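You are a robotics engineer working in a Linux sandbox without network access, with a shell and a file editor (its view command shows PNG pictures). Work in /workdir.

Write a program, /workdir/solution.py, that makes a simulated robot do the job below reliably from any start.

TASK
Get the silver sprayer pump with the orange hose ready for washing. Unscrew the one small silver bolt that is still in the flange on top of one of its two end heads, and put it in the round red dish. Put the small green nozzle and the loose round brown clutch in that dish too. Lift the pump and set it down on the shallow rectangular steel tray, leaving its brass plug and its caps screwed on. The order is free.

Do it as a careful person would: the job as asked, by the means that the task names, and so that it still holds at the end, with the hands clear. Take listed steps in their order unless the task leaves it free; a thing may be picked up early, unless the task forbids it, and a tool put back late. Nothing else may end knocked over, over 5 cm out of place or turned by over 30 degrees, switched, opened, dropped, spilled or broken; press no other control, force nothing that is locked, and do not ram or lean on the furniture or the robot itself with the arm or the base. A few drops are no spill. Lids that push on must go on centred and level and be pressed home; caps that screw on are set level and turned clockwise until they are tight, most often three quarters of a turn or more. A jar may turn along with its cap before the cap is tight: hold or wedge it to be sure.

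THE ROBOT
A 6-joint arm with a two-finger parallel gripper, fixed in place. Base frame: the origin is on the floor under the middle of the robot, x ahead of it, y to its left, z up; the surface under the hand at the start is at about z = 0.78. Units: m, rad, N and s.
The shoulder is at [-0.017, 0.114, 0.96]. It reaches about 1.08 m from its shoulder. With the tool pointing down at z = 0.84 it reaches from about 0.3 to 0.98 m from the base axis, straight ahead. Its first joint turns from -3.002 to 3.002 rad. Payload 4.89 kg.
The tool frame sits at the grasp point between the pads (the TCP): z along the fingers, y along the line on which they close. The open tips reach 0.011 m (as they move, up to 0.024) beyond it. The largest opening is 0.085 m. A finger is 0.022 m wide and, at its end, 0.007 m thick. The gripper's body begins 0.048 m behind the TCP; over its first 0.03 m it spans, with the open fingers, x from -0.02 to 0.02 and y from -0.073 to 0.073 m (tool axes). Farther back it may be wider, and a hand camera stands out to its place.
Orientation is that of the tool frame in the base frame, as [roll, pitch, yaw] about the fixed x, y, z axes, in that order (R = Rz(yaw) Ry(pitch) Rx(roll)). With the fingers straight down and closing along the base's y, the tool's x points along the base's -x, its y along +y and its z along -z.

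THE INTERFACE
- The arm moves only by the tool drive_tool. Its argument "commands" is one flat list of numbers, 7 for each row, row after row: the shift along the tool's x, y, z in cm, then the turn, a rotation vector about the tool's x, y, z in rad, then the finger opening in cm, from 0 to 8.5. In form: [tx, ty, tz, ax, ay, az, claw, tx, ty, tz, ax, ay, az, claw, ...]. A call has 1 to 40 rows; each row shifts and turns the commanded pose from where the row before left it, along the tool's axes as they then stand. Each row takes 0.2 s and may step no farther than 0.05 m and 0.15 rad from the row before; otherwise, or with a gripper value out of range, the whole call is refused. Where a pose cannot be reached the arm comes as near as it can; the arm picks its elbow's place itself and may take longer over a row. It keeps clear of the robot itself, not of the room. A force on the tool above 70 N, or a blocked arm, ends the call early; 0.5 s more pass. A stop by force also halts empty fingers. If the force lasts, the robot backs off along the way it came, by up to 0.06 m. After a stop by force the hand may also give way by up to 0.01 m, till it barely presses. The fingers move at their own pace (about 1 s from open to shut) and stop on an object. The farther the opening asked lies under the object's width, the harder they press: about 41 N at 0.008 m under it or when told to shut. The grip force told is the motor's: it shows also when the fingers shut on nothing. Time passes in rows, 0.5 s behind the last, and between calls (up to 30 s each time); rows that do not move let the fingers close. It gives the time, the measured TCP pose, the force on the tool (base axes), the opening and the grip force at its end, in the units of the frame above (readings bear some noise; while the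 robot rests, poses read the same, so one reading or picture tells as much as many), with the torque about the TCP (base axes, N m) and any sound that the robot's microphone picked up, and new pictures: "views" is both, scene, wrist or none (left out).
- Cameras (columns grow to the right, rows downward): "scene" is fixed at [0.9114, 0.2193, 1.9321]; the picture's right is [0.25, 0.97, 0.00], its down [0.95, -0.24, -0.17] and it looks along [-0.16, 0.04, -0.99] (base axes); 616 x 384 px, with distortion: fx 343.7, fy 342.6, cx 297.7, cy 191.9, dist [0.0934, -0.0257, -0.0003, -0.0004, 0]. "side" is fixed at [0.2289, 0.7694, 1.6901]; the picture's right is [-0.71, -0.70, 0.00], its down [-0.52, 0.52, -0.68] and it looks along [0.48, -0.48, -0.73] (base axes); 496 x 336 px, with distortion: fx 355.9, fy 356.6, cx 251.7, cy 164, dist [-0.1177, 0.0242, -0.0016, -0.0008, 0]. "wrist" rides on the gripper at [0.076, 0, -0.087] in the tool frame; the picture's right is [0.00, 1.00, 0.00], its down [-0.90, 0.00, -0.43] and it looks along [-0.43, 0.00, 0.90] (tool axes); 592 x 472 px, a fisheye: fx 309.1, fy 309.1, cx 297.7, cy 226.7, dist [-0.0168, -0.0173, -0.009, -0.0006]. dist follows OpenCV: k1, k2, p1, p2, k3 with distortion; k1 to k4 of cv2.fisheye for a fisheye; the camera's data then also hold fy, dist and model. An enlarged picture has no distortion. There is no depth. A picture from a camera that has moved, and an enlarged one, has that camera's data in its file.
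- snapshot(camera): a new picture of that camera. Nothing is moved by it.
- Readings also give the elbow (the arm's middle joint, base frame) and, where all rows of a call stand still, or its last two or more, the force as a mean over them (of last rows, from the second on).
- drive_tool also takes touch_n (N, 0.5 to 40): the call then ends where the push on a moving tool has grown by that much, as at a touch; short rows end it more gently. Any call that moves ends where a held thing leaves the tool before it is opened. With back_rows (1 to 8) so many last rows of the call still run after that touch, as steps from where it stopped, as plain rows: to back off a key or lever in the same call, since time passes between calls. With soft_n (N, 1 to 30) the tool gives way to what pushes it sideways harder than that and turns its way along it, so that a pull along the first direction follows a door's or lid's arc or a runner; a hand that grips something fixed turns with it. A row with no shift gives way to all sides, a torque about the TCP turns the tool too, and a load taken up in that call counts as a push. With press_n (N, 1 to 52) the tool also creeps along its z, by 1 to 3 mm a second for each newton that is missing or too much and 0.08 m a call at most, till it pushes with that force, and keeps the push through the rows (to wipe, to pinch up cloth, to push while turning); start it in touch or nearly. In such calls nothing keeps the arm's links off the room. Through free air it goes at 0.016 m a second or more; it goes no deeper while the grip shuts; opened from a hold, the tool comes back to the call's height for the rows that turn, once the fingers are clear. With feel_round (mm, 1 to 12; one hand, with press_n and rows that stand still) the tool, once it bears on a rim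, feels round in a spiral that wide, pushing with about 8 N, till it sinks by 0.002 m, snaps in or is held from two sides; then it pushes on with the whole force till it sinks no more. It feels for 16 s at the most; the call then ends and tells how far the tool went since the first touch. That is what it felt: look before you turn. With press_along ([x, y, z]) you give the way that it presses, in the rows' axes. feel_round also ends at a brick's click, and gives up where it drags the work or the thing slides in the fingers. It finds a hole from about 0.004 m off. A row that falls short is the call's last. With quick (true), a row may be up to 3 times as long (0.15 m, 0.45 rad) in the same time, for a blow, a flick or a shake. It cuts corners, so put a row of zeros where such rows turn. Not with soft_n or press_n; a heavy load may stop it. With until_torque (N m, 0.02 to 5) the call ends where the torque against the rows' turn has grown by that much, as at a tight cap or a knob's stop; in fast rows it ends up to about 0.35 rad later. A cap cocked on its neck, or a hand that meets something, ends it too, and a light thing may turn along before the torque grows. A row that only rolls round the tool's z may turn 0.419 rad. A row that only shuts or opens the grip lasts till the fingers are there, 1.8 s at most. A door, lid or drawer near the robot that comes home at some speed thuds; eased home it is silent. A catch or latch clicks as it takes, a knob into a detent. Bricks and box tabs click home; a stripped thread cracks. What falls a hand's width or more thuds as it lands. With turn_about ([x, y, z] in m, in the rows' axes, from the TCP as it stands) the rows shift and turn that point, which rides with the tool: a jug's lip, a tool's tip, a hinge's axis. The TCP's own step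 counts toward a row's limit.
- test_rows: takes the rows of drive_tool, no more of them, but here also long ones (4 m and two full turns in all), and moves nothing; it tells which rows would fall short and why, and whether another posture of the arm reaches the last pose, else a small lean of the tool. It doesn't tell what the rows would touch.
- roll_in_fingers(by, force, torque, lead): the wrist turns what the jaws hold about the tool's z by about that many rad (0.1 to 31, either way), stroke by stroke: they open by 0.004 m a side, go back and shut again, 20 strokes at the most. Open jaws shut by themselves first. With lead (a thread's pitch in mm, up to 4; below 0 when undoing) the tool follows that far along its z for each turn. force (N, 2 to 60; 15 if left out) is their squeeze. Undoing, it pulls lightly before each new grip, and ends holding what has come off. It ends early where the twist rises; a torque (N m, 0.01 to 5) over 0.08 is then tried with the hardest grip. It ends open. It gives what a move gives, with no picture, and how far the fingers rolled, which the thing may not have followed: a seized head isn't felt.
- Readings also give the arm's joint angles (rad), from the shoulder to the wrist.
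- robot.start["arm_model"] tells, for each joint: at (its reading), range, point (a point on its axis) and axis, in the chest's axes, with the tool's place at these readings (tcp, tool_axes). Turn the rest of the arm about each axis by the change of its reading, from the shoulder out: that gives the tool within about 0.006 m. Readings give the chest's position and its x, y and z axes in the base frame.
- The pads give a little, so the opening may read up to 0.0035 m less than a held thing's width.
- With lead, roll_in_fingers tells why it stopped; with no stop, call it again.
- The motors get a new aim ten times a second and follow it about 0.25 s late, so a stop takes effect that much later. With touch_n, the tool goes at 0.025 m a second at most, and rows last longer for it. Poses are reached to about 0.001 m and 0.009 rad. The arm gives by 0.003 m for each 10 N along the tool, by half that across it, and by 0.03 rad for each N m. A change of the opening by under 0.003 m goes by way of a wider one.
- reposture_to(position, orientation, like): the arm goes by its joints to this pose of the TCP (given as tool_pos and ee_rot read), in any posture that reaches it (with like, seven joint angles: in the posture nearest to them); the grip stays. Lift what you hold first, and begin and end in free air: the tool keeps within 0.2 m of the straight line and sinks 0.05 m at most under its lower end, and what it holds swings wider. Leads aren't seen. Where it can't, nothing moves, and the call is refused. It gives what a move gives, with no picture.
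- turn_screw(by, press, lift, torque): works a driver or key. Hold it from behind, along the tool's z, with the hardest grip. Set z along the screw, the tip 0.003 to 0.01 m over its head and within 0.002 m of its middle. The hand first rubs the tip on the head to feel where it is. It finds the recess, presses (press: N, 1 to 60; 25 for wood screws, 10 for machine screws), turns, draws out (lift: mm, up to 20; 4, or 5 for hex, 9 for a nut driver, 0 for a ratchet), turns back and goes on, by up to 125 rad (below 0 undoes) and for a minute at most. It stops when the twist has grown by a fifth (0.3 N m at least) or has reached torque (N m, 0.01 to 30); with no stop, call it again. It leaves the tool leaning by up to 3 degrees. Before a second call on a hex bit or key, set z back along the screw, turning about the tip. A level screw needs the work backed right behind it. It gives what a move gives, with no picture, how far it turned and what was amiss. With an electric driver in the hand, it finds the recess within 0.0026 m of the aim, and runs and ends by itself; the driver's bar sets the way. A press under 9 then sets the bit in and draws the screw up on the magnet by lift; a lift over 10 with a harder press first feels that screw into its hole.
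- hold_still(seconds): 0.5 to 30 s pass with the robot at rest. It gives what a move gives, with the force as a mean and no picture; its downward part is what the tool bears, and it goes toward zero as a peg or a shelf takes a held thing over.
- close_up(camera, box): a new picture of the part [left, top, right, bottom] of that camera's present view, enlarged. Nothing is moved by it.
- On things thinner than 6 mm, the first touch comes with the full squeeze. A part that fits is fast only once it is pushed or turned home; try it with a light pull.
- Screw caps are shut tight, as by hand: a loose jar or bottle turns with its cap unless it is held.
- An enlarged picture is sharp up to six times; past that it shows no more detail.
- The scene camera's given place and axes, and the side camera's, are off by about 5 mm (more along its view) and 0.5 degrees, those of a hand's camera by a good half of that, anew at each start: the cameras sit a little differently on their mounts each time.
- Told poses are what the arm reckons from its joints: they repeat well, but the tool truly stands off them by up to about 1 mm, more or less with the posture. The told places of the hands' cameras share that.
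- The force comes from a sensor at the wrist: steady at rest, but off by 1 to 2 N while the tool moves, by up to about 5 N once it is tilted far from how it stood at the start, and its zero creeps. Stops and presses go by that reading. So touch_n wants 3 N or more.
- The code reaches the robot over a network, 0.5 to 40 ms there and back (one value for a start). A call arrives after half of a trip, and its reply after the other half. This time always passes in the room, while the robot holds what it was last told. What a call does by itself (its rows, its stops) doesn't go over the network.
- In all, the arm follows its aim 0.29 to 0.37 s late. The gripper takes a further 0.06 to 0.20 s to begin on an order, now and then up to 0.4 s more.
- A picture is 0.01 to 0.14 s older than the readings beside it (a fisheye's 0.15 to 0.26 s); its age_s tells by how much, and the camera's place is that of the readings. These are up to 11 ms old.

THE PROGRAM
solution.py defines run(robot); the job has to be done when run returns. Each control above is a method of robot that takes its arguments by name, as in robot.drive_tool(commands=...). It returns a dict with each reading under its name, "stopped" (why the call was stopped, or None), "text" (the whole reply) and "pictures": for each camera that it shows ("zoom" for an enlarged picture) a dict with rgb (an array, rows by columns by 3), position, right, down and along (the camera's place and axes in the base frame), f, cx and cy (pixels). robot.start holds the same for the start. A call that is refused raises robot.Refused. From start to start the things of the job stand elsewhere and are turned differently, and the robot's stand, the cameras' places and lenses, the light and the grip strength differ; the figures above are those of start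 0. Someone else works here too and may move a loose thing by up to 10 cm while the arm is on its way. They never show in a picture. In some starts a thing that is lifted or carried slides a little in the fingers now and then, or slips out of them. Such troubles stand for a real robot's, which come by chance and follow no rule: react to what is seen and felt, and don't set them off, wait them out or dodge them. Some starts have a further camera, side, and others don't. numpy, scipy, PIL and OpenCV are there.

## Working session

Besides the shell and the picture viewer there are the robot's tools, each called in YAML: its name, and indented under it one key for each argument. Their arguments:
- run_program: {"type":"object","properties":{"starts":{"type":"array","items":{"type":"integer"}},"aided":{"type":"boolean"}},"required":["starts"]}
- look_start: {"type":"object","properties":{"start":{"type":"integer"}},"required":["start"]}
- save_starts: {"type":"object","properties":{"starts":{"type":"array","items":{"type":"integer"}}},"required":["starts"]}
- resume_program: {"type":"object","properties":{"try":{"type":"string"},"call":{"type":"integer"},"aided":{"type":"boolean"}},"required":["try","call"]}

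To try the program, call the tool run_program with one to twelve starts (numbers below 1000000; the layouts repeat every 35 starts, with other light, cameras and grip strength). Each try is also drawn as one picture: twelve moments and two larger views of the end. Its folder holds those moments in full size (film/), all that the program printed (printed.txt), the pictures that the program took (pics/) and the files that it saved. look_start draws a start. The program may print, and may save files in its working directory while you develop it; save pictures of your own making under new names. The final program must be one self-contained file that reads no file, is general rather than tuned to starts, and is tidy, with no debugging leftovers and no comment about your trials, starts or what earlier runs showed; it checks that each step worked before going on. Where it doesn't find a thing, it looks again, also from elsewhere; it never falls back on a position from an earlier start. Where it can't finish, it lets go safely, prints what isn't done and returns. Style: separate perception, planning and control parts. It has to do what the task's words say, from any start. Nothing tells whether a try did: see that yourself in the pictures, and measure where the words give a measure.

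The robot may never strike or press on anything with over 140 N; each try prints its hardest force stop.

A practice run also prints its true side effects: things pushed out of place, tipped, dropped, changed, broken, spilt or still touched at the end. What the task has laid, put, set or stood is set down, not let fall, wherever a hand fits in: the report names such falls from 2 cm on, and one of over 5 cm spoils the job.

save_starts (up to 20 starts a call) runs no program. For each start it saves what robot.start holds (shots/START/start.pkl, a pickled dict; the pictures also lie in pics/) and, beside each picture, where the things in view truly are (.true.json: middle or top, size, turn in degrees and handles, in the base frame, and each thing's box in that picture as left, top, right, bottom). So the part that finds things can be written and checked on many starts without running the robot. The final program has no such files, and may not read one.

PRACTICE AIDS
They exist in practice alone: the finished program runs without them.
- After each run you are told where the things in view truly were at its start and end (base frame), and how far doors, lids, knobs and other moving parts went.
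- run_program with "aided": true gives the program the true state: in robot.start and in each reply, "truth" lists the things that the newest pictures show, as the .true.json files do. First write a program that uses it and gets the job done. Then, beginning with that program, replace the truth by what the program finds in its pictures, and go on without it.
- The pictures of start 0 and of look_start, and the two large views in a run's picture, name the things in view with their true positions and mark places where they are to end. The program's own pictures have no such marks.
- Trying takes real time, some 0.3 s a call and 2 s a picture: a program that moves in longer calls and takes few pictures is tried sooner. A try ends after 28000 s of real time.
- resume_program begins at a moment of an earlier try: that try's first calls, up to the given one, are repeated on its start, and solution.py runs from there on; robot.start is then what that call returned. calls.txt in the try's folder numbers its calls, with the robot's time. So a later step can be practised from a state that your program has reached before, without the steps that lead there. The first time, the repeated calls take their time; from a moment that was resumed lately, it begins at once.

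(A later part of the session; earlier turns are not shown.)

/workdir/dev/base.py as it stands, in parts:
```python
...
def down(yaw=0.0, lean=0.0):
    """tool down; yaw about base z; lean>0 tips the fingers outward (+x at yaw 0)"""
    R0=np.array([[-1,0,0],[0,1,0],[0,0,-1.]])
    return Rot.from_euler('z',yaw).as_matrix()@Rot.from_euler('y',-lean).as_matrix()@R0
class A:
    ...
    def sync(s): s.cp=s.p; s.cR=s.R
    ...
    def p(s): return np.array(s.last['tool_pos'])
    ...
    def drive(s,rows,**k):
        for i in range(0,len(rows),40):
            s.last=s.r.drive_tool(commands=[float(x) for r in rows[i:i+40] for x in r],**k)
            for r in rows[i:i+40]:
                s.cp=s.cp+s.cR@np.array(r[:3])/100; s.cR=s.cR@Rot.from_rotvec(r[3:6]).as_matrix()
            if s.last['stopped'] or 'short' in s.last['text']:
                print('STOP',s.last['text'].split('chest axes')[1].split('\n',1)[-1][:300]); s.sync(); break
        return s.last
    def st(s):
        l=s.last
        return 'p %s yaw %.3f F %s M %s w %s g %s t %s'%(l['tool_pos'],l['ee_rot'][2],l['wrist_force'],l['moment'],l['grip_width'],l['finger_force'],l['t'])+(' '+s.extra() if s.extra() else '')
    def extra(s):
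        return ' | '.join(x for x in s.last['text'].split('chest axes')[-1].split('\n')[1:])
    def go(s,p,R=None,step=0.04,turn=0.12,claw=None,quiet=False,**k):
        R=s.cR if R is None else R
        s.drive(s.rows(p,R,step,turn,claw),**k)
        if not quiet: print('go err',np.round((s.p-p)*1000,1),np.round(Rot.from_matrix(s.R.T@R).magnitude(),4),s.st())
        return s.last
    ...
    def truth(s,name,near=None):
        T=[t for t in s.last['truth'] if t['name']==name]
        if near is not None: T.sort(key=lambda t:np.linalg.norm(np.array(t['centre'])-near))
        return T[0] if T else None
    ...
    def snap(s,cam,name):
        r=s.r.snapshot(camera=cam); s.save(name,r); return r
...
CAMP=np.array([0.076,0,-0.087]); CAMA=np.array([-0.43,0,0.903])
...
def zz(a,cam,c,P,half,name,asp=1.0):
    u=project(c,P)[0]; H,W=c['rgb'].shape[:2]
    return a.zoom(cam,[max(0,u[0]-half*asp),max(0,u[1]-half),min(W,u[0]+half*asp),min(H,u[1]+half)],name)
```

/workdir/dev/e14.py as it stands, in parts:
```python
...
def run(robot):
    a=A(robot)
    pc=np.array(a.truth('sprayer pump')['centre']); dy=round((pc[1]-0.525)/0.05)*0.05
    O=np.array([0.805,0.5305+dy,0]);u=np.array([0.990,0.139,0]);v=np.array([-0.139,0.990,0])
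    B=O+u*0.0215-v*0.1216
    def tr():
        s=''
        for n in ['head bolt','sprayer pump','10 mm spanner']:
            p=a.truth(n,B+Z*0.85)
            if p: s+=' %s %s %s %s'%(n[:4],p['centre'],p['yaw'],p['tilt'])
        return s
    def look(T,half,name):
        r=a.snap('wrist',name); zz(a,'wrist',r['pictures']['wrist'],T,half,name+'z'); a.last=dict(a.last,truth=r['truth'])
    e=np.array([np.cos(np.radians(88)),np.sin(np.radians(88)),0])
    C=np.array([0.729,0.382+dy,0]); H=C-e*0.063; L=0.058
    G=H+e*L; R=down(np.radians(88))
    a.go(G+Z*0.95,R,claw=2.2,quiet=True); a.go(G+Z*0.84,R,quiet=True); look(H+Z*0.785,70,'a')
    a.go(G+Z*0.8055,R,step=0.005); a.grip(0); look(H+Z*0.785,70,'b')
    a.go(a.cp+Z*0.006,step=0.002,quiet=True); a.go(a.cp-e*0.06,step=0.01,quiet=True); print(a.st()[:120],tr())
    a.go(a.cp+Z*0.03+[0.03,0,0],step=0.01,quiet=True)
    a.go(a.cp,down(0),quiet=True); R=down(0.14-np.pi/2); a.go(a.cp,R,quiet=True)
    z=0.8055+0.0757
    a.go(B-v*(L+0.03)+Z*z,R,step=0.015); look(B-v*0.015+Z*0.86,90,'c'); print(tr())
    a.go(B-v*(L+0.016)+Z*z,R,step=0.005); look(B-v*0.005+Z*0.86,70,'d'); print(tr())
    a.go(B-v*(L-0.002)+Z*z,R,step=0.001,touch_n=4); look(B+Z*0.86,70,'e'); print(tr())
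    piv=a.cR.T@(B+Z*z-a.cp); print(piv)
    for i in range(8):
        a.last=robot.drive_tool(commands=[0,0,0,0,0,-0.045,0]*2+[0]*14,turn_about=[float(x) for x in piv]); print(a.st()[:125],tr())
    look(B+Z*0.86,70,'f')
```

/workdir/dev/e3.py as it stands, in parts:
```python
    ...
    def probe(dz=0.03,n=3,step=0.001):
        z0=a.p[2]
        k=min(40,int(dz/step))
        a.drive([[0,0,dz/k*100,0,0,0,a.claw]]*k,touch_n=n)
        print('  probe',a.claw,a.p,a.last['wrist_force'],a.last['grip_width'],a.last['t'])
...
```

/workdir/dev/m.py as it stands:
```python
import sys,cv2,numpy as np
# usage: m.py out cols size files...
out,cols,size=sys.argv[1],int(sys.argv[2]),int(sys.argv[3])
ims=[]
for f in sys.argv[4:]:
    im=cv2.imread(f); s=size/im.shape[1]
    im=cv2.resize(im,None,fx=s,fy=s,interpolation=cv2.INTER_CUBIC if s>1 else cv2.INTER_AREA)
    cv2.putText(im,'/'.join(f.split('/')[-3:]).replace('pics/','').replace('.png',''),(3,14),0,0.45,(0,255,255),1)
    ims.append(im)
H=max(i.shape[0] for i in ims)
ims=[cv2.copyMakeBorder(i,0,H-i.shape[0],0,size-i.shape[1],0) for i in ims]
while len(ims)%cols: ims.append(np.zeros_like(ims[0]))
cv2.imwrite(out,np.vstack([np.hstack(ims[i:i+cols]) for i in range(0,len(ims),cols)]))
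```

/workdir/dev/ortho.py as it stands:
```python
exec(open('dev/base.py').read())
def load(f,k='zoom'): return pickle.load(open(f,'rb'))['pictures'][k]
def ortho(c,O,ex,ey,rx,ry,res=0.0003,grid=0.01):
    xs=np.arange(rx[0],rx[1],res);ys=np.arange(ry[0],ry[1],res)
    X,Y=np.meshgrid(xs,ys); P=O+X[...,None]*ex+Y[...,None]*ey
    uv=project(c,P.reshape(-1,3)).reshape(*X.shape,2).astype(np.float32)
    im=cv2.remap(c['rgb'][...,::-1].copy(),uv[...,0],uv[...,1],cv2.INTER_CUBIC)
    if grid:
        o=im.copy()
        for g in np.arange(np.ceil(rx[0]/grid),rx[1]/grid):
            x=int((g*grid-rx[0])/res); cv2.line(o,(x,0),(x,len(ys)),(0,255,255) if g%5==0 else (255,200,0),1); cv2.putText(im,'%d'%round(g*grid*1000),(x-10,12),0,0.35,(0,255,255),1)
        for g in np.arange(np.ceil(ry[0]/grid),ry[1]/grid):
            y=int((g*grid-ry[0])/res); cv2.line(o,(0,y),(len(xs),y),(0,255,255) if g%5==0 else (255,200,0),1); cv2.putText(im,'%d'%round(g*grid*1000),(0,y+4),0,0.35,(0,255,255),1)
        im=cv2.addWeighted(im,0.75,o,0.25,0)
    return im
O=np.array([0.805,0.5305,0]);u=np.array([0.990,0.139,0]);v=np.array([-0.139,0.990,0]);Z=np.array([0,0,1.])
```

View /workdir/v/a.png

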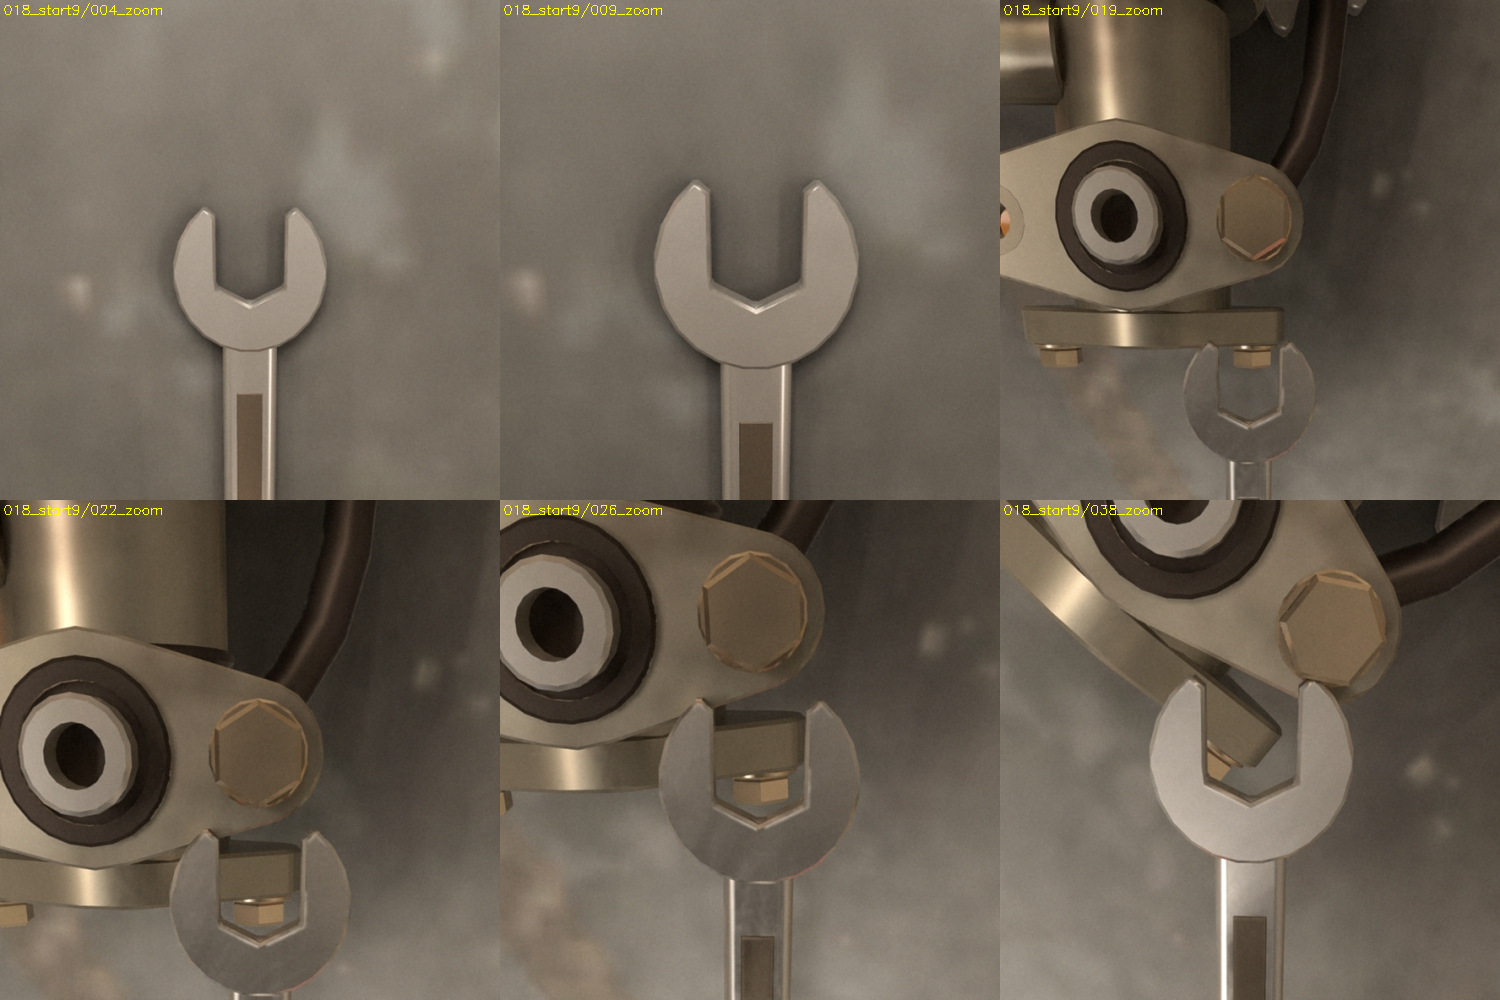

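```bash
cd /workdir; python3 - <<'EOF'
s=open('dev/e14.py').read()
s=s.replace("""    a.go(G+Z*0.95,R,claw=2.2,quiet=True)""","""    def probe(P,R,z0,claw,name):
        a.go(P+Z*(z0+0.03),R,claw=claw,quiet=True); a.go(P+Z*z0,R,quiet=True,step=0.01)
        a.last=robot.drive_tool(commands=[0,0,0.05,0,0,0,claw]*30,touch_n=3); a.sync(); print(name,a.p[2]-0.0243,a.last['wrist_force'])
        a.go(P+Z*(z0+0.03),R,quiet=True)
    Rb=down(0.14)
    a.go(B+Z*0.95,Rb,claw=0,quiet=True)
    probe(B+u*0.006,Rb,0.893,0,'bolt top')
    probe(B+u*0.004,Rb,0.889,1.5,'flange')
    probe(O+v*0.1216+u*0.026,Rb,0.889,0,'flange2')
    a.go(G+Z*0.93,Rb,claw=2.2,quiet=True)
    probe(G,R,0.812,2.2,'table')
    a.go(G+Z*0.86,R,claw=2.2,quiet=True)""")
s=s.replace("z=0.8055+0.0757","z=0.8055+0.0775").replace("step=0.001,touch_n=4","step=0.001,touch_n=3")
s=s.replace("; look(H+Z*0.785,70,'a')","").replace("; look(H+Z*0.785,70,'b')","")
open('dev/e14.py','w').write(s)
EOF
cat dev/base.py dev/e14.py > solution.py
```

```text
(no output)
```

run_program:
  starts: [9]
  aided: true

```text
start 9: the program ran to its end; ended at 72 s after 46 calls; force stops 0; side effects: spanner was pushed out of place; spanner is still touched; picture: runs/019_start9/film.png
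truly, at the start (base frame, m): green nozzle middle [0.644, 0.36, 0.784], turned -158.0 degrees; red tank lid middle [1.044, 0.045, 0.794], turned 83.0 degrees; sprayer pump middle [0.77, 0.475, 0.825], turned -82.0 degrees; steel parts tray middle [0.45, 0.23, 0.791], turned -90.0 degrees; loose clutch middle [0.646, 0.32, 0.785], turned -90.0 degrees; small screwdriver middle [0.595, 0.049, 0.786], turned 162.0 degrees; blue rag middle [0.72, 0.067, 0.793]; 4.5 mm T-handle hex key middle [0.666, -0.032, 0.785], turned -80.0 degrees; long T-spanner middle [0.702, -0.014, 0.796], turned 16.0 degrees; 10 mm spanner middle [0.729, 0.332, 0.783], turned -92.0 degrees; 3 mm T-handle hex key middle [0.714, -0.048, 0.787], turned -117.0 degrees; grease cup middle [0.775, 0.381, 0.833], turned 98.0 degrees; 4 mm T-handle hex key middle [0.794, -0.009, 0.785], turned -86.0 degrees; steel pin middle [0.8, 0.034, 0.789], turned -172.0 degrees; clutch drum middle [0.693, 0.464, 0.825], turned to 0.0 degrees (shut 0.0, open 360.0); 3 mm T-handle hex key middle [0.822, -0.03, 0.787], turned -98.0 degrees
truly, at the end (base frame, m): green nozzle middle [0.644, 0.36, 0.784], turned -158.0 degrees; red tank lid middle [1.044, 0.045, 0.794], turned 83.0 degrees; sprayer pump middle [0.77, 0.475, 0.825], turned -82.0 degrees; steel parts tray middle [0.45, 0.23, 0.791], turned -90.0 degrees; loose clutch middle [0.646, 0.32, 0.785], turned -90.0 degrees; 10 mm spanner middle [0.901, 0.313, 0.86], turned 139.0 degrees; head bolt middle [0.843, 0.363, 0.853], turned -82.0 degrees; grease cup middle [0.775, 0.381, 0.833], turned 98.0 degrees; stop wire middle [1.027, 0.282, 0.785]; primer bulb middle [1.07, 0.299, 0.873], slid to -0.0 (shut 0.0, open 0.006); drain plug middle [0.822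, 0.482, 0.865], turned -82.0 degrees; oil cap middle [0.856, 0.487, 0.829], turned -82.0 degrees; choke lever middle [1.101, 0.343, 0.893], turned to 0.0 degrees (shut 0.0, open 60.0); starter handle middle [1.104, 0.311, 0.929], slid to -0.0 (shut 0.0, open 0.45); chain sprocket middle [0.81, 0.518, 0.782], turned -90.0 degrees; brown engine middle [1.122, 0.265, 0.864], turned -90.0 degrees
truly, parts that move: clutch drum turns from 0 (shut) to 360 (open) degrees: 0 at the start, 0 to 0 on the way, -0 at the end; primer bulb slides from 0 (shut) to 6 (open) mm: -0 at the start, -0 to -0 on the way, -0 at the end; choke lever turns from 0 (shut) to 60 (open) degrees: 0 at the start, 0 to 0 on the way, 0 at the end; starter handle slides from 0 (shut) to 450 (open) mm: -0 at the start, -0 to -0 on the way, -0 at the end; clutch rotor turns from 0 (shut) to 360 (open) degrees: 0 at the start, 0 to 0 on the way, 0 at the end
] -82.0 0 10 m [0.856, 0.272, 0.861] 98.0 0
go err [ 0.8  0.5 -0.3] 0.0042 p [0.8543, 0.2903, 0.8827] yaw 1.715 F [1.0, 0.4, -0.4] M [-0.05, 0.13, 0.01] w 0.0085 g 19.7 t 59.4
 head [0.843, 0.363, 0.853] -82.0 0 spra [0.77, 0.475, 0.825] -82.0 0 10 m [0.855, 0.286, 0.86] 98.0 0
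STOP stopped in row 5: the force on the tool changed by as much as was asked; the commanded pose now lies on the row's line, as far along as the tool got
go err [  3.1 -16.   -0.1] 0.0062 p [0.8541, 0.2917, 0.8829] yaw 1.717 F [0.1, -0.7, -0.5] M [0.01, 0.07, 0.02] w 0.0085 g 19.9 t 60.9 stopped in row 5: the force on the tool changed by as much as was asked; the commanded pose now lies on the row's line, as far along as the tool got
 head [0.843, 0.363, 0.853] -82.0 0 spra [0.77, 0.475, 0.825] -82.0 0 10 m [0.855, 0.287, 0.86] 99.0 0
[ 0.07223249 -0.00039369 -0.00010016]
p [0.8605, 0.2927, 0.8829] yaw 1.801 F [-0.2, -0.4, -0.4] M [0.04, -0.04, 0.01] w 0.0085 g 19.7 t 62.4  head [0.843, 0.363, 0.853] -82.0 0 spra [0.77, 0.475, 0.825] -82.0 0 10 m [0.861, 0.288, 0.86] 103.0 0
p [0.8661, 0.295, 0.8833] yaw 1.890 F [0.4, 0.1, -0.8] M [-0.04, 0.05, 0.0] w 0.0085 g 20.1 t 63.8  head [0.843, 0.363, 0.853] -82.0 0 spra [0.77, 0.475, 0.825] -82.0 0 10 m [0.867, 0.291, 0.861] 108.0 0
p [0.8726, 0.2966, 0.8826] yaw 1.982 F [0.1, 0.3, -0.3] M [-0.05, 0.02, 0.02] w 0.0085 g 19.3 t 65.2  head [0.843, 0.363, 0.853] -82.0 0 spra [0.77, 0.475, 0.825] -82.0 0 10 m [0.874, 0.293, 0.86] 114.0 0
p [0.8781, 0.3001, 0.8831] yaw 2.070 F [-0.3, -0.1, 0.0] M [-0.01, -0.04, 0.0] w 0.0085 g 20.1 t 66.7  head [0.843, 0.363, 0.853] -82.0 0 spra [0.77, 0.475, 0.825] -82.0 0 10 m [0.88, 0.296, 0.861] 119.0 0
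p [0.8832, 0.3035, 0.8834] yaw 2.161 F [-0.2, 0.1, -0.7] M [-0.03, -0.03, 0.02] w 0.0085 g 20.2 t 68.1  head [0.843, 0.363, 0.853] -82.0 0 spra [0.77, 0.475, 0.825] -82.0 0 10 m [0.886, 0.3, 0.861] 124.0 0
p [0.8891, 0.3073, 0.8837] yaw 2.250 F [0.4, -0.2, -0.3] M [0.02, 0.06, 0.0] w 0.0085 g 19.6 t 69.5  head [0.843, 0.363, 0.853] -82.0 0 spra [0.77, 0.475, 0.825] -82.0 0 10 m [0.892, 0.304, 0.861] 129.0 0
p [0.8939, 0.3118, 0.8834] yaw 2.338 F [0.5, 0.3, -0.4] M [-0.05, 0.06, 0.0] w 0.0085 g 20.3 t 71.0  head [0.843, 0.363, 0.853] -82.0 0 spra [0.77, 0.475, 0.825] -82.0 0 10 m [0.897, 0.309, 0.861] 134.0 0
p [0.8977, 0.3161, 0.8827] yaw 2.430 F [0.5, 0.6, -0.5] M [-0.1, 0.07, 0.02] w 0.0085 g 19.9 t 72.4  head [0.843, 0.363, 0.853] -82.0 0 spra [0.77, 0.475, 0.825] -82.0 0 10 m [0.901, 0.313, 0.86] 139.0 0
```

```bash
cd /workdir; head -c 1100 runs/019_start9/printed.txt; python3 dev/m.py v/a.png 4 380 $(ls runs/019_start9/pics/*zoom.png)
```

```text
bolt top 0.8617 [0.6, 0.0, 0.2]
flange 0.8563000000000001 [0.3, 0.5, 0.4]
STOP : [[1.0, 0.0001, 0.0], [-0.0001, 1.0, 0.0], [0.0, 0.0, 1.0]]
STOP : [[1.0, 0.0, 0.0], [0.0, 1.0, 0.0], [0.0, 0.0, 1.0]]
flange2 0.8769 [0.5, 0.7, -0.2]
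STOP : [[1.0, 0.0, 0.0], [0.0, 1.0, 0.0], [0.0, 0.0, 1.0]]
table 0.7803 [0.1, -0.1, 0.9]
go err [0.6 0.3 0.2] 0.0053 p [0.7294, 0.3273, 0.8057] yaw -1.609 F [0.7, 0.7, -0.1] M [-0.1, 0.1, 0.03] w 0.022 g 0.1 t 43.4
grip 0 p [0.7294, 0.3273, 0.8056] yaw -1.609 F [0.6, 0.7, -0.2] M [-0.11, 0.09, 0.01] w 0.0085 g 19.9 t 44.7
p [0.7271, 0.2666, 0.8117] yaw -1.609 F [0.0, 0.6, -0.4] M [-0.1, 0.01, -0.01] w 0.0085 g 19.9 t 47.9  spra [0.77, 0.475, 0.825] -82.0 0 10 m [0.727, 0.272, 0.789] -92.0 0
go err [0.5 0.6 0.6] 0.0047 p [0.8559, 0.2766, 0.8836] yaw 1.715 F [0.3, 0.6, -0.2] M [-0.11, 0.03, 0.0] w 0.0085 g 19.5 t 58.1
 head [0.843, 0.363, 0.853] -82.0 0 spra [0.77, 0.475, 0.825] -82.0 0 10 m [0.856, 0.272, 0.861] 98.0 0
go err [ 0.8  0.5 -0.3] 0.0042 p [0.8543, 0.2903, 0.8827] yaw 1.715 F [1.0, 0.4, -0.4] M [-0.05, 0.13, 0.01] w 0.0085 g 19.7 t 59.4
 head [0.
```

View /workdir/v/a.png

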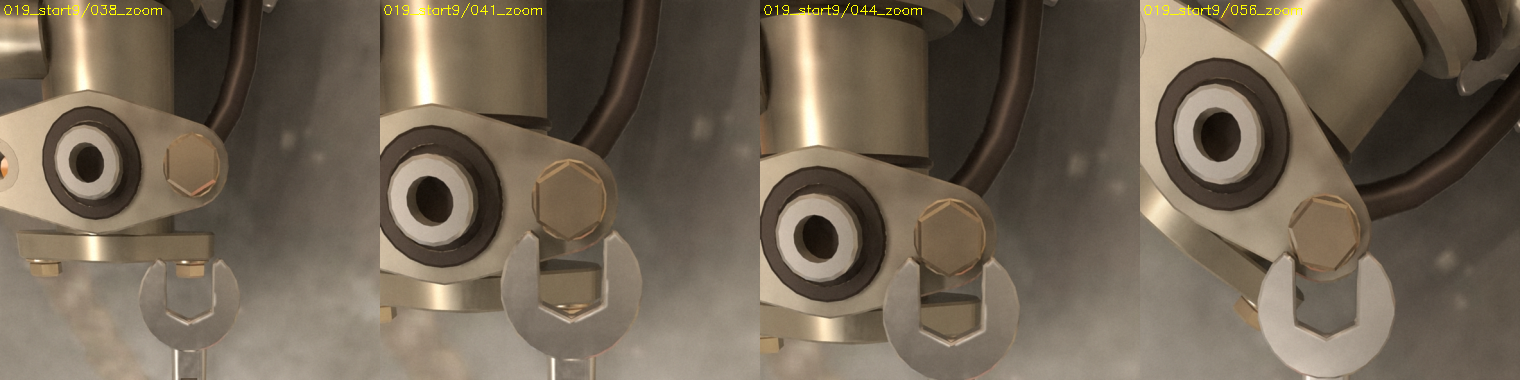

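```bash
cd /workdir; python3 - <<'EOF'
import json,glob
T={}
for s in range(40):
  for f in glob.glob(f'shots/{s}/pics/*.true.json'):
    for t in json.load(open(f))['things']:
        T.setdefault(t['name'],t)
print('; '.join('%s %s'%(k,[int(x*1000) for x in t['size']])+(' H' if 'handles' in t else '') for k,t in T.items()))
print(T['short T-spanner']); print(T['head bolt'] if 'head bolt' in T else '')
EOF
cat > dev/e15.py <<'EOF'
Z=np.array([0,0,1.])
def run(robot):
    a=A(robot)
    pc=np.array(a.truth('sprayer pump')['centre']); dy=round((pc[1]-0.525)/0.05)*0.05
    O=np.array([0.805,0.5305+dy,0]);u=np.array([0.990,0.139,0]);v=np.array([-0.139,0.990,0])
    B=O+u*0.0215-v*0.1216
    def tr():
        b=a.truth('head bolt',B+Z*0.85);p=a.truth('sprayer pump')
        return 'bolt %s pump %s %s %s'%(b and b['yaw'],p['centre'],p['yaw'],p['tilt'])
    def look():
        r=a.snap('wrist','s'); a.last=dict(a.last,truth=r['truth'])
    S=np.array([0.544,0.56+dy,0.788])+np.array([0.951,0.309,0])*0.076
    R=down(np.pi-0.3,-0.0); 
    R=down(-2.2,0.55); p=S-R@(CAMA*0.2+CAMP)
    a.go([p[0],p[1],1.0],down(-1.2),claw=0,quiet=True); a.go([p[0],p[1],1.0],down(-2.2),quiet=True)
    for yaw,lean in [(-2.6,0.0)]:
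        R=down(yaw,lean); p=S+np.array([0.951,0.309,0])*0.16-R@CAMP; p[2]=0.89
        R=down(0.3,-0.0)
    R=down(-2.6); a.go([S[0]+0.02,S[1]-0.04,1.0],R,quiet=True); a.go([S[0]+0.02,S[1]-0.04,0.85],R,quiet=True)
    r=a.snap('wrist','t'); zz(a,'wrist',r['pictures']['wrist'],S,50,'tz')
    a.go([S[0]+0.02,S[1]-0.04,0.97],R,quiet=True); a.go(a.cp,down(-1.2),quiet=True)
    off=0.003
    def pose(th,z):
        R=down(0.14+th); return B+Z*z-R[:,0]*off,R
    h=np.pi/6
    a.go(*pose(-h,0.95),claw=1.7,quiet=True)
    a.go(*pose(-h,0.90),quiet=True); look()
    a.go(*pose(-h,0.8815),step=0.003,quiet=True)
    def call(rows,**k):
        a.last=robot.drive_tool(commands=[float(x) for r in rows for x in r],turn_about=[off,0,0],**k)
    St=lambda c,n=1:[[0,0,0,0,0,0,c]]*n
    for sp in [0.03,0.15]:
      for T in [0.12,0.16,0.2,0.24]:
        call(St(0)+St(0,2))
        call([[0,0,0,0,0,-sp,0]]*int(0.45/sp),until_torque=T); l=a.last
        print(sp,T,l['stopped'] and l['stopped'][:30],round(l['ee_rot'][2],3),l['moment'][2],l['grip_width'],tr())
        call(St(1.6)); a.sync(); a.claw=1.6; a.go(*pose(-h,0.8815),quiet=True)
    # press on the head with shut fingers
    a.go(a.cp+Z*0.02,quiet=True); a.go(B+Z*0.895+u*0.002,down(0.14),claw=0,quiet=True);a.drive(St(0,3))
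    a.go(B+Z*0.8865+u*0.002,quiet=True,step=0.003)
    for i in range(8):
        a.drive([[0,0,0.1,0,0,0,0]]*2+St(0,2)); print(a.st()[:130],tr())
        if a.last['wrist_force'][2]>52 or a.truth('sprayer pump')['tilt']>1: break
    for i in range(3):
        a.drive([[0,0,0,0,0,-0.1,0]]*2); print(a.st()[:130],tr())
    a.go(a.cp+Z*0.03,step=0.003,quiet=True); print(tr())
EOF
cat dev/base.py dev/e15.py > solution.py
```

```text
Traceback (most recent call last):
  File "<stdin>", line 7, in <module>
  File "<stdin>", line 7, in <genexpr>
KeyError: 'size'
```

run_program:
  starts: [9]
  aided: true

```text
start 9: the program ran to its end; ended at 85 s after 57 calls; force stops 0; side effects: none; picture: runs/020_start9/film.png
truly, at the start (base frame, m): green nozzle middle [0.644, 0.36, 0.784], turned -158.0 degrees; red tank lid middle [1.044, 0.045, 0.794], turned 83.0 degrees; sprayer pump middle [0.77, 0.475, 0.825], turned -82.0 degrees; steel parts tray middle [0.45, 0.23, 0.791], turned -90.0 degrees; loose clutch middle [0.646, 0.32, 0.785], turned -90.0 degrees; small screwdriver middle [0.595, 0.049, 0.786], turned 162.0 degrees; blue rag middle [0.72, 0.067, 0.793]; 4.5 mm T-handle hex key middle [0.666, -0.032, 0.785], turned -80.0 degrees; long T-spanner middle [0.702, -0.014, 0.796], turned 16.0 degrees; 10 mm spanner middle [0.729, 0.332, 0.783], turned -92.0 degrees; 3 mm T-handle hex key middle [0.714, -0.048, 0.787], turned -117.0 degrees; grease cup middle [0.775, 0.381, 0.833], turned 98.0 degrees; 4 mm T-handle hex key middle [0.794, -0.009, 0.785], turned -86.0 degrees; steel pin middle [0.8, 0.034, 0.789], turned -172.0 degrees; clutch drum middle [0.693, 0.464, 0.825], turned to 0.0 degrees (shut 0.0, open 360.0); 3 mm T-handle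 hex key middle [0.822, -0.03, 0.787], turned -98.0 degrees
truly, at the end (base frame, m): green nozzle middle [0.644, 0.36, 0.784], turned -158.0 degrees; red tank lid middle [1.044, 0.045, 0.794], turned 83.0 degrees; sprayer pump middle [0.77, 0.475, 0.825], turned -82.0 degrees; steel parts tray middle [0.45, 0.23, 0.791], turned -90.0 degrees; loose clutch middle [0.646, 0.32, 0.785], turned -90.0 degrees; head bolt middle [0.843, 0.363, 0.853], turned -82.0 degrees; grease cup middle [0.775, 0.381, 0.833], turned 98.0 degrees; drain plug middle [0.823, 0.482, 0.865], turned -82.0 degrees; oil cap middle [0.857, 0.487, 0.829], turned -82.0 degrees; 10 mm spanner middle [0.729, 0.332, 0.783], turned -92.0 degrees; clutch drum middle [0.693, 0.465, 0.825], turned to 0.0 degrees (shut 0.0, open 360.0); chain sprocket middle [0.81, 0.518, 0.782], turned -90.0 degrees; stop wire middle [1.027, 0.282, 0.785]; primer bulb middle [1.07, 0.299, 0.873], slid to -0.0 (shut 0.0, open 0.006); grease cup middle [0.75, 0.567, 0.833], turned 98.0 degrees; air filter cover middle [0.811, 0.578, 0.791], turned -100.0 degrees
truly, parts that move: clutch drum turns from 0 (shut) to 360 (open) degrees: 0 at the start, 0 to 0 on the way, 0 at the end; clutch rotor turns from 0 (shut) to 360 (open) degrees: 0 at the start, 0 to 0 on the way, 0 at the end; choke lever turns from 0 (shut) to 60 (open) degrees: -0 at the start, -0 to -0 on the way, 0 at the end; clutch rotor turns from 0 (shut) to 360 (open) degrees: -0 at the start, -0 to -0 on the way, -0 at the end; clutch rotor turns from 0 (shut) to 360 (open) degrees: 0 at the start, 0 to 0 on the way, 0 at the end; primer bulb slides from 0 (shut) to 6 (open) mm: -0 at the start, -0 to -0 on the way, -0 at the end
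STOP : [[1.0, -0.0001, 0.0], [0.0001, 1.0, 0.0], [0.0, 0.0, 1.0]]
STOP : [[1.0, 0.0, -0.0001], [0.0, 1.0, 0.0], [0.0001, 0.0, 1.0]]
STOP : [[1.0, 0.0, 0.0], [0.0, 1.0, 0.0], [0.0, 0.0, 1.0]]
0.03 0.12 stopped in row 4: the torque g 2.842 -0.02 0.0104 bolt -82.0 pump [0.77, 0.475, 0.825] -82.0 0
0.03 0.16 stopped in row 4: the torque g 2.85 -0.07 0.0104 bolt -82.0 pump [0.77, 0.475, 0.825] -82.0 0
0.03 0.2 None -3.077 -0.08 0.0116 bolt -82.0 pump [0.77, 0.475, 0.825] -82.0 0
0.03 0.24 None -3.072 -0.07 0.0116 bolt -81.0 pump [0.77, 0.475, 0.825] -82.0 0
0.15 0.12 stopped in row 3: the torque g 2.853 -0.03 0.0104 bolt -82.0 pump [0.77, 0.475, 0.825] -82.0 0
0.15 0.16 None -3.077 -0.08 0.0116 bolt -81.0 pump [0.77, 0.475, 0.825] -82.0 0
0.15 0.2 None -3.074 -0.08 0.0116 bolt -81.0 pump [0.77, 0.475, 0.825] -82.0 0
0.15 0.24 None -3.079 -0.09 0.0116 bolt -81.0 pump [0.77, 0.475, 0.825] -82.0 0
p [0.8453, 0.3631, 0.8858] yaw -3.000 F [0.4, 0.8, 2.7] M [-0.13, 0.12, 0.03] w 0.0 g 10.2 t 73.4 bolt -82.0 pump [0.77, 0.475, 0.825] -82.0 0
p [0.8453, 0.3631, 0.8857] yaw -3.000 F [0.6, 0.3, 5.2] M [-0.09, 0.22, 0.03] w 0.0 g 10.4 t 74.9 bolt -82.0 pump [0.77, 0.475, 0.825] -82.0 0
p [0.8454, 0.3627, 0.8848] yaw -3.000 F [-0.4, -0.9, 8.0] M [-0.08, 0.06, 0.02] w 0.0 g 10.3 t 76.3 bolt -82.0 pump [0.77, 0.474, 0.825] -82.0 0
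p [0.8461, 0.3626, 0.8841] yaw -3.000 F [0.8, -3.0, 9.5] M [-0.01, 0.2, 0.06] w 0.0 g 9.8 t 77.7 bolt -82.0 pump [0.77, 0.474, 0.826] -81.0 1
p [0.8465, 0.362, 0.8829] yaw -3.002 F [0.9, -3.7, 10.1] M [-0.06, 0.0, 0.01] w 0.0 g 9.7 t 79.2 bolt -81.0 pump [0.77, 0.474, 0.826] -81.0 2
p [0.847, 0.3628, 0.8821] yaw -2.807 F [1.7, -1.9, 8.4] M [0.03, 0.02, -0.03] w 0.0 g 15.1 t 80.2 bolt -81.0 pump [0.77, 0.473, 0.826] -81.0 2
p [0.8467, 0.3632, 0.8816] yaw -2.600 F [1.7, -1.8, 9.0] M [0.0, -0.01, -0.03] w 0.0 g 15.5 t 81.2 bolt -81.0 pump [0.77, 0.473, 0.827] -81.0 3
p [0.8462, 0.3634, 0.881] yaw -2.403 F [2.1, 0.3, 7.8] M [-0.09, 0.02, -0.02] w 0.0 g 15.2 t 82.3 bolt -82.0 pump [0.77, 0.473, 0.827] -82.0 3
bolt -82.0 pump [0.77, 0.475, 0.825] -82.0 0
```

```bash
cd /workdir; head -c 700 runs/020_start9/printed.txt; python3 dev/m.py v/a.png 2 500 $(ls runs/020_start9/pics/*zoom.png) $(ls runs/020_start9/pics/*wrist.png | sed -n 2p)
```

```text
STOP : [[1.0, -0.0001, 0.0], [0.0001, 1.0, 0.0], [0.0, 0.0, 1.0]]
STOP : [[1.0, 0.0, -0.0001], [0.0, 1.0, 0.0], [0.0001, 0.0, 1.0]]
STOP : [[1.0, 0.0, 0.0], [0.0, 1.0, 0.0], [0.0, 0.0, 1.0]]
0.03 0.12 stopped in row 4: the torque g 2.842 -0.02 0.0104 bolt -82.0 pump [0.77, 0.475, 0.825] -82.0 0
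0.03 0.16 stopped in row 4: the torque g 2.85 -0.07 0.0104 bolt -82.0 pump [0.77, 0.475, 0.825] -82.0 0
0.03 0.2 None -3.077 -0.08 0.0116 bolt -82.0 pump [0.77, 0.475, 0.825] -82.0 0
0.03 0.24 None -3.072 -0.07 0.0116 bolt -81.0 pump [0.77, 0.475, 0.825] -82.0 0
0.15 0.12 stopped in row 3: the torque g 2.853 -0.03 0.0104 bolt -82.0 pump [0.77, 0.475, 0.825] -82.0 0
0.15 0.16 None -3.077 -0.08 0.0116 b
```

View /workdir/v/a.png

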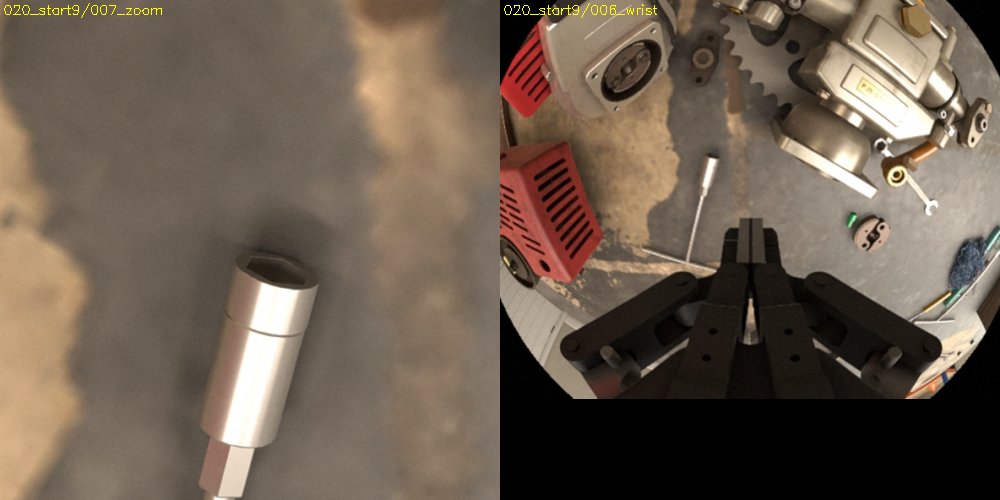

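```bash
cd /workdir; python3 - <<'EOF'
import json,glob
T={}
for s in range(40):
  for f in glob.glob(f'shots/{s}/pics/*.true.json'):
    for t in json.load(open(f))['things']:
        T.setdefault(t['name'],t)
print('; '.join('%s %s'%(k,[int(x*1000) for x in t.get('size',[])])+(' H' if 'handles' in t else '') for k,t in T.items()))
print(T['short T-spanner']); print(T['long T-spanner']); print(T['head bolt'] if 'head bolt' in T else '')
exec(open('dev/ortho.py').read())
c=load('runs/020_start9/tz.pkl')
e=np.array([np.cos(np.radians(18)),np.sin(np.radians(18)),0]); n=np.array([-e[1],e[0],0])
S=np.array([0.544,0.51,0.7885])+e*0.0765
im=ortho(c,S,n,-Z,(-0.015,0.015),(-0.015,0.015),0.00005,0.005)
im2=ortho(c,S,-n,-e,(-0.015,0.015),(-0.005,0.025),0.00005,0.005)
cv2.imwrite('v/a.png',np.hstack([im[:600],im2[:600]]))
EOF
```

```text
red tank lid [160, 158, 28]; sprayer pump [294, 178, 90] H; steel parts tray [190, 136, 22]; loose clutch [51, 48, 11]; short T-spanner [153, 124, 17]; clutch drum [] H; clutch rotor []; stripped engine [214, 219, 128]; primer bulb []; choke lever [] H; green nozzle [18, 9, 9]; small screwdriver [128, 12, 11]; blue rag []; 4.5 mm T-handle hex key [94, 64, 14]; long T-spanner [255, 184, 17]; 3 mm T-handle hex key [109, 64, 14]; 10 mm spanner [148, 23, 6]; 4 mm T-handle hex key [133, 64, 14]; steel pin [56, 4, 4]; grease cup [25, 25, 15]; long socket screw [10, 10, 37]; green screwdriver [130, 14, 13]; yellow screwdriver [162, 18, 17]; cleaning brush [160, 46, 12]; 19 mm plug spanner [136, 23, 26]; teal screwdriver [155, 18, 17]; tool tray [196, 224, 28]; head bolt [12, 10, 17]; 24 mm spanner [294, 55, 14]; black-hooded engine [142, 167, 180]; valve cover [26, 56, 15]; drain plug [28, 24, 12]; 12 mm spanner [161, 28, 7]; square timber block [40, 36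, 36]; stubby screw [10, 9, 11]
{'name': 'short T-spanner', 'centre': [0.544, 0.56, 0.786], 'size': [0.153, 0.124, 0.017], 'yaw': 18.0, 'tilt': 2, 'foot_top_z': [0.775, 0.797], 'box': [348, 170, 426, 273]}
{'name': 'long T-spanner', 'centre': [0.702, -0.014, 0.796], 'size': [0.255, 0.184, 0.017], 'yaw': 16.0, 'tilt': 5, 'foot_top_z': [0.776, 0.816], 'box': [108, 163, 225, 338]}
{'name': 'head bolt', 'centre': [0.843, 0.363, 0.853], 'size': [0.012, 0.01, 0.017], 'yaw': -82.0, 'tilt': 0, 'foot_top_z': [0.844, 0.861]}
```

View /workdir/v/a.png

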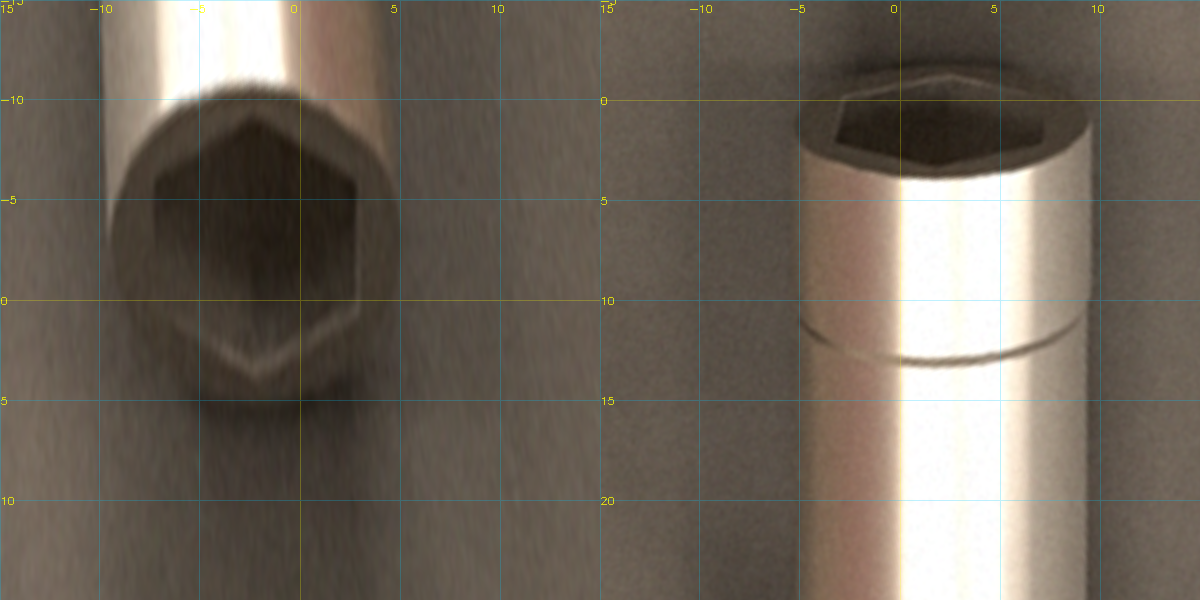

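```bash
cd /workdir; cat > /tmp/o.py <<'EOF'
exec(open('dev/ortho.py').read())
O=O-np.array([0,0.05,0]); B=O+u*0.0215-v*0.1216
ims=[]
for f in ['runs/019_start9/ez.pkl','runs/019_start9/fz.pkl']:
    c=load(f)
    ims.append(ortho(c,B+Z*0.8617,u,-v,(-0.017,0.017),(-0.010,0.028),0.00005,0.005))
cv2.imwrite('v/a.png',np.hstack(ims))
EOF
python3 /tmp/o.py
```

```text
(no output)
```

View /workdir/v/a.png

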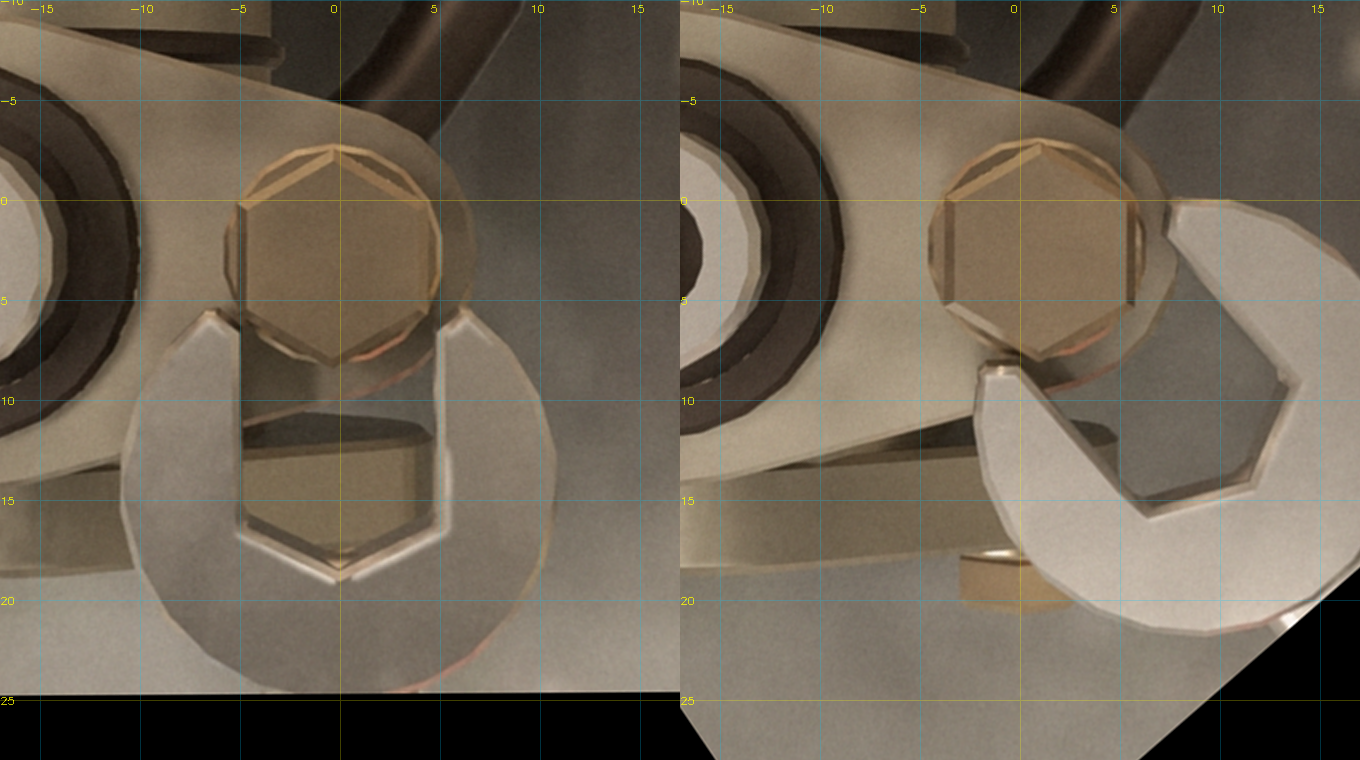

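```bash
cd /workdir; sed -n '38,46p' runs/019_start9/calls.txt | cut -c1-150; cat > dev/e16.py <<'EOF'
Z=np.array([0,0,1.])
def run(robot):
    a=A(robot); a.claw=0; dy=-0.05
    O=np.array([0.805,0.5305+dy,0]);u=np.array([0.990,0.139,0]);v=np.array([-0.139,0.990,0])
    B=O+u*0.0215-v*0.1216
    def tr():
        s=''
        for n in ['head bolt','10 mm spanner']:
            p=a.truth(n,B+Z*0.85)
            if p: s+=' %s %s %s %s'%(n[:4],p['centre'],p['yaw'],p['tilt'])
        return s
    def look(T,half,name):
        r=a.snap('wrist',name); zz(a,'wrist',r['pictures']['wrist'],T,half,name+'z'); a.last=dict(a.last,truth=r['truth'])
    def show(): 
        l=a.last; print(np.round(a.R.T@(B-a.p*[1,1,0])*1000,1)[:2],np.round(a.R.T@l['wrist_force'],1),l['moment'][2],l['grip_width'],tr(),a.extra()[:100])
    L=0.0603
    for dyy in [0.1,-0.2,0.2,-0.1,0,0]:
        a.last=robot.drive_tool(commands=[0,dyy/5,0,0,0,0,0]*5,press_n=3,press_along=[1,0,0]); show()
        if (a.R.T@(B-a.p))[0]<L+0.003: break
    look(B+Z*0.86,70,'e')
    piv=a.R.T@((B-a.p)*[1,1,0])
    for i in range(7):
        a.last=robot.drive_tool(commands=[0,0,0,0,0,-0.045,0]*2+[0]*14,turn_about=[float(x) for x in piv]); show()
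    look(B+Z*0.86,70,'f')
EOF
cat dev/base.py dev/e16.py > solution.py
```

```text
38 63.8 s drive_tool
39 65.2 s drive_tool
40 66.7 s drive_tool
41 68.1 s drive_tool
42 69.5 s drive_tool
43 71.0 s drive_tool
44 72.4 s drive_tool
45 72.4 s snapshot
46 72.4 s close_up
```

```bash
cd /workdir; sed -n '28,37p' runs/019_start9/calls.txt | cut -c1-150
```

```text
28 58.1 s drive_tool
29 58.1 s snapshot
30 58.1 s close_up
31 59.4 s drive_tool
32 59.4 s snapshot
33 59.4 s close_up
34 60.9 s drive_tool
35 60.9 s snapshot
36 61.0 s close_up
37 62.4 s drive_tool
```

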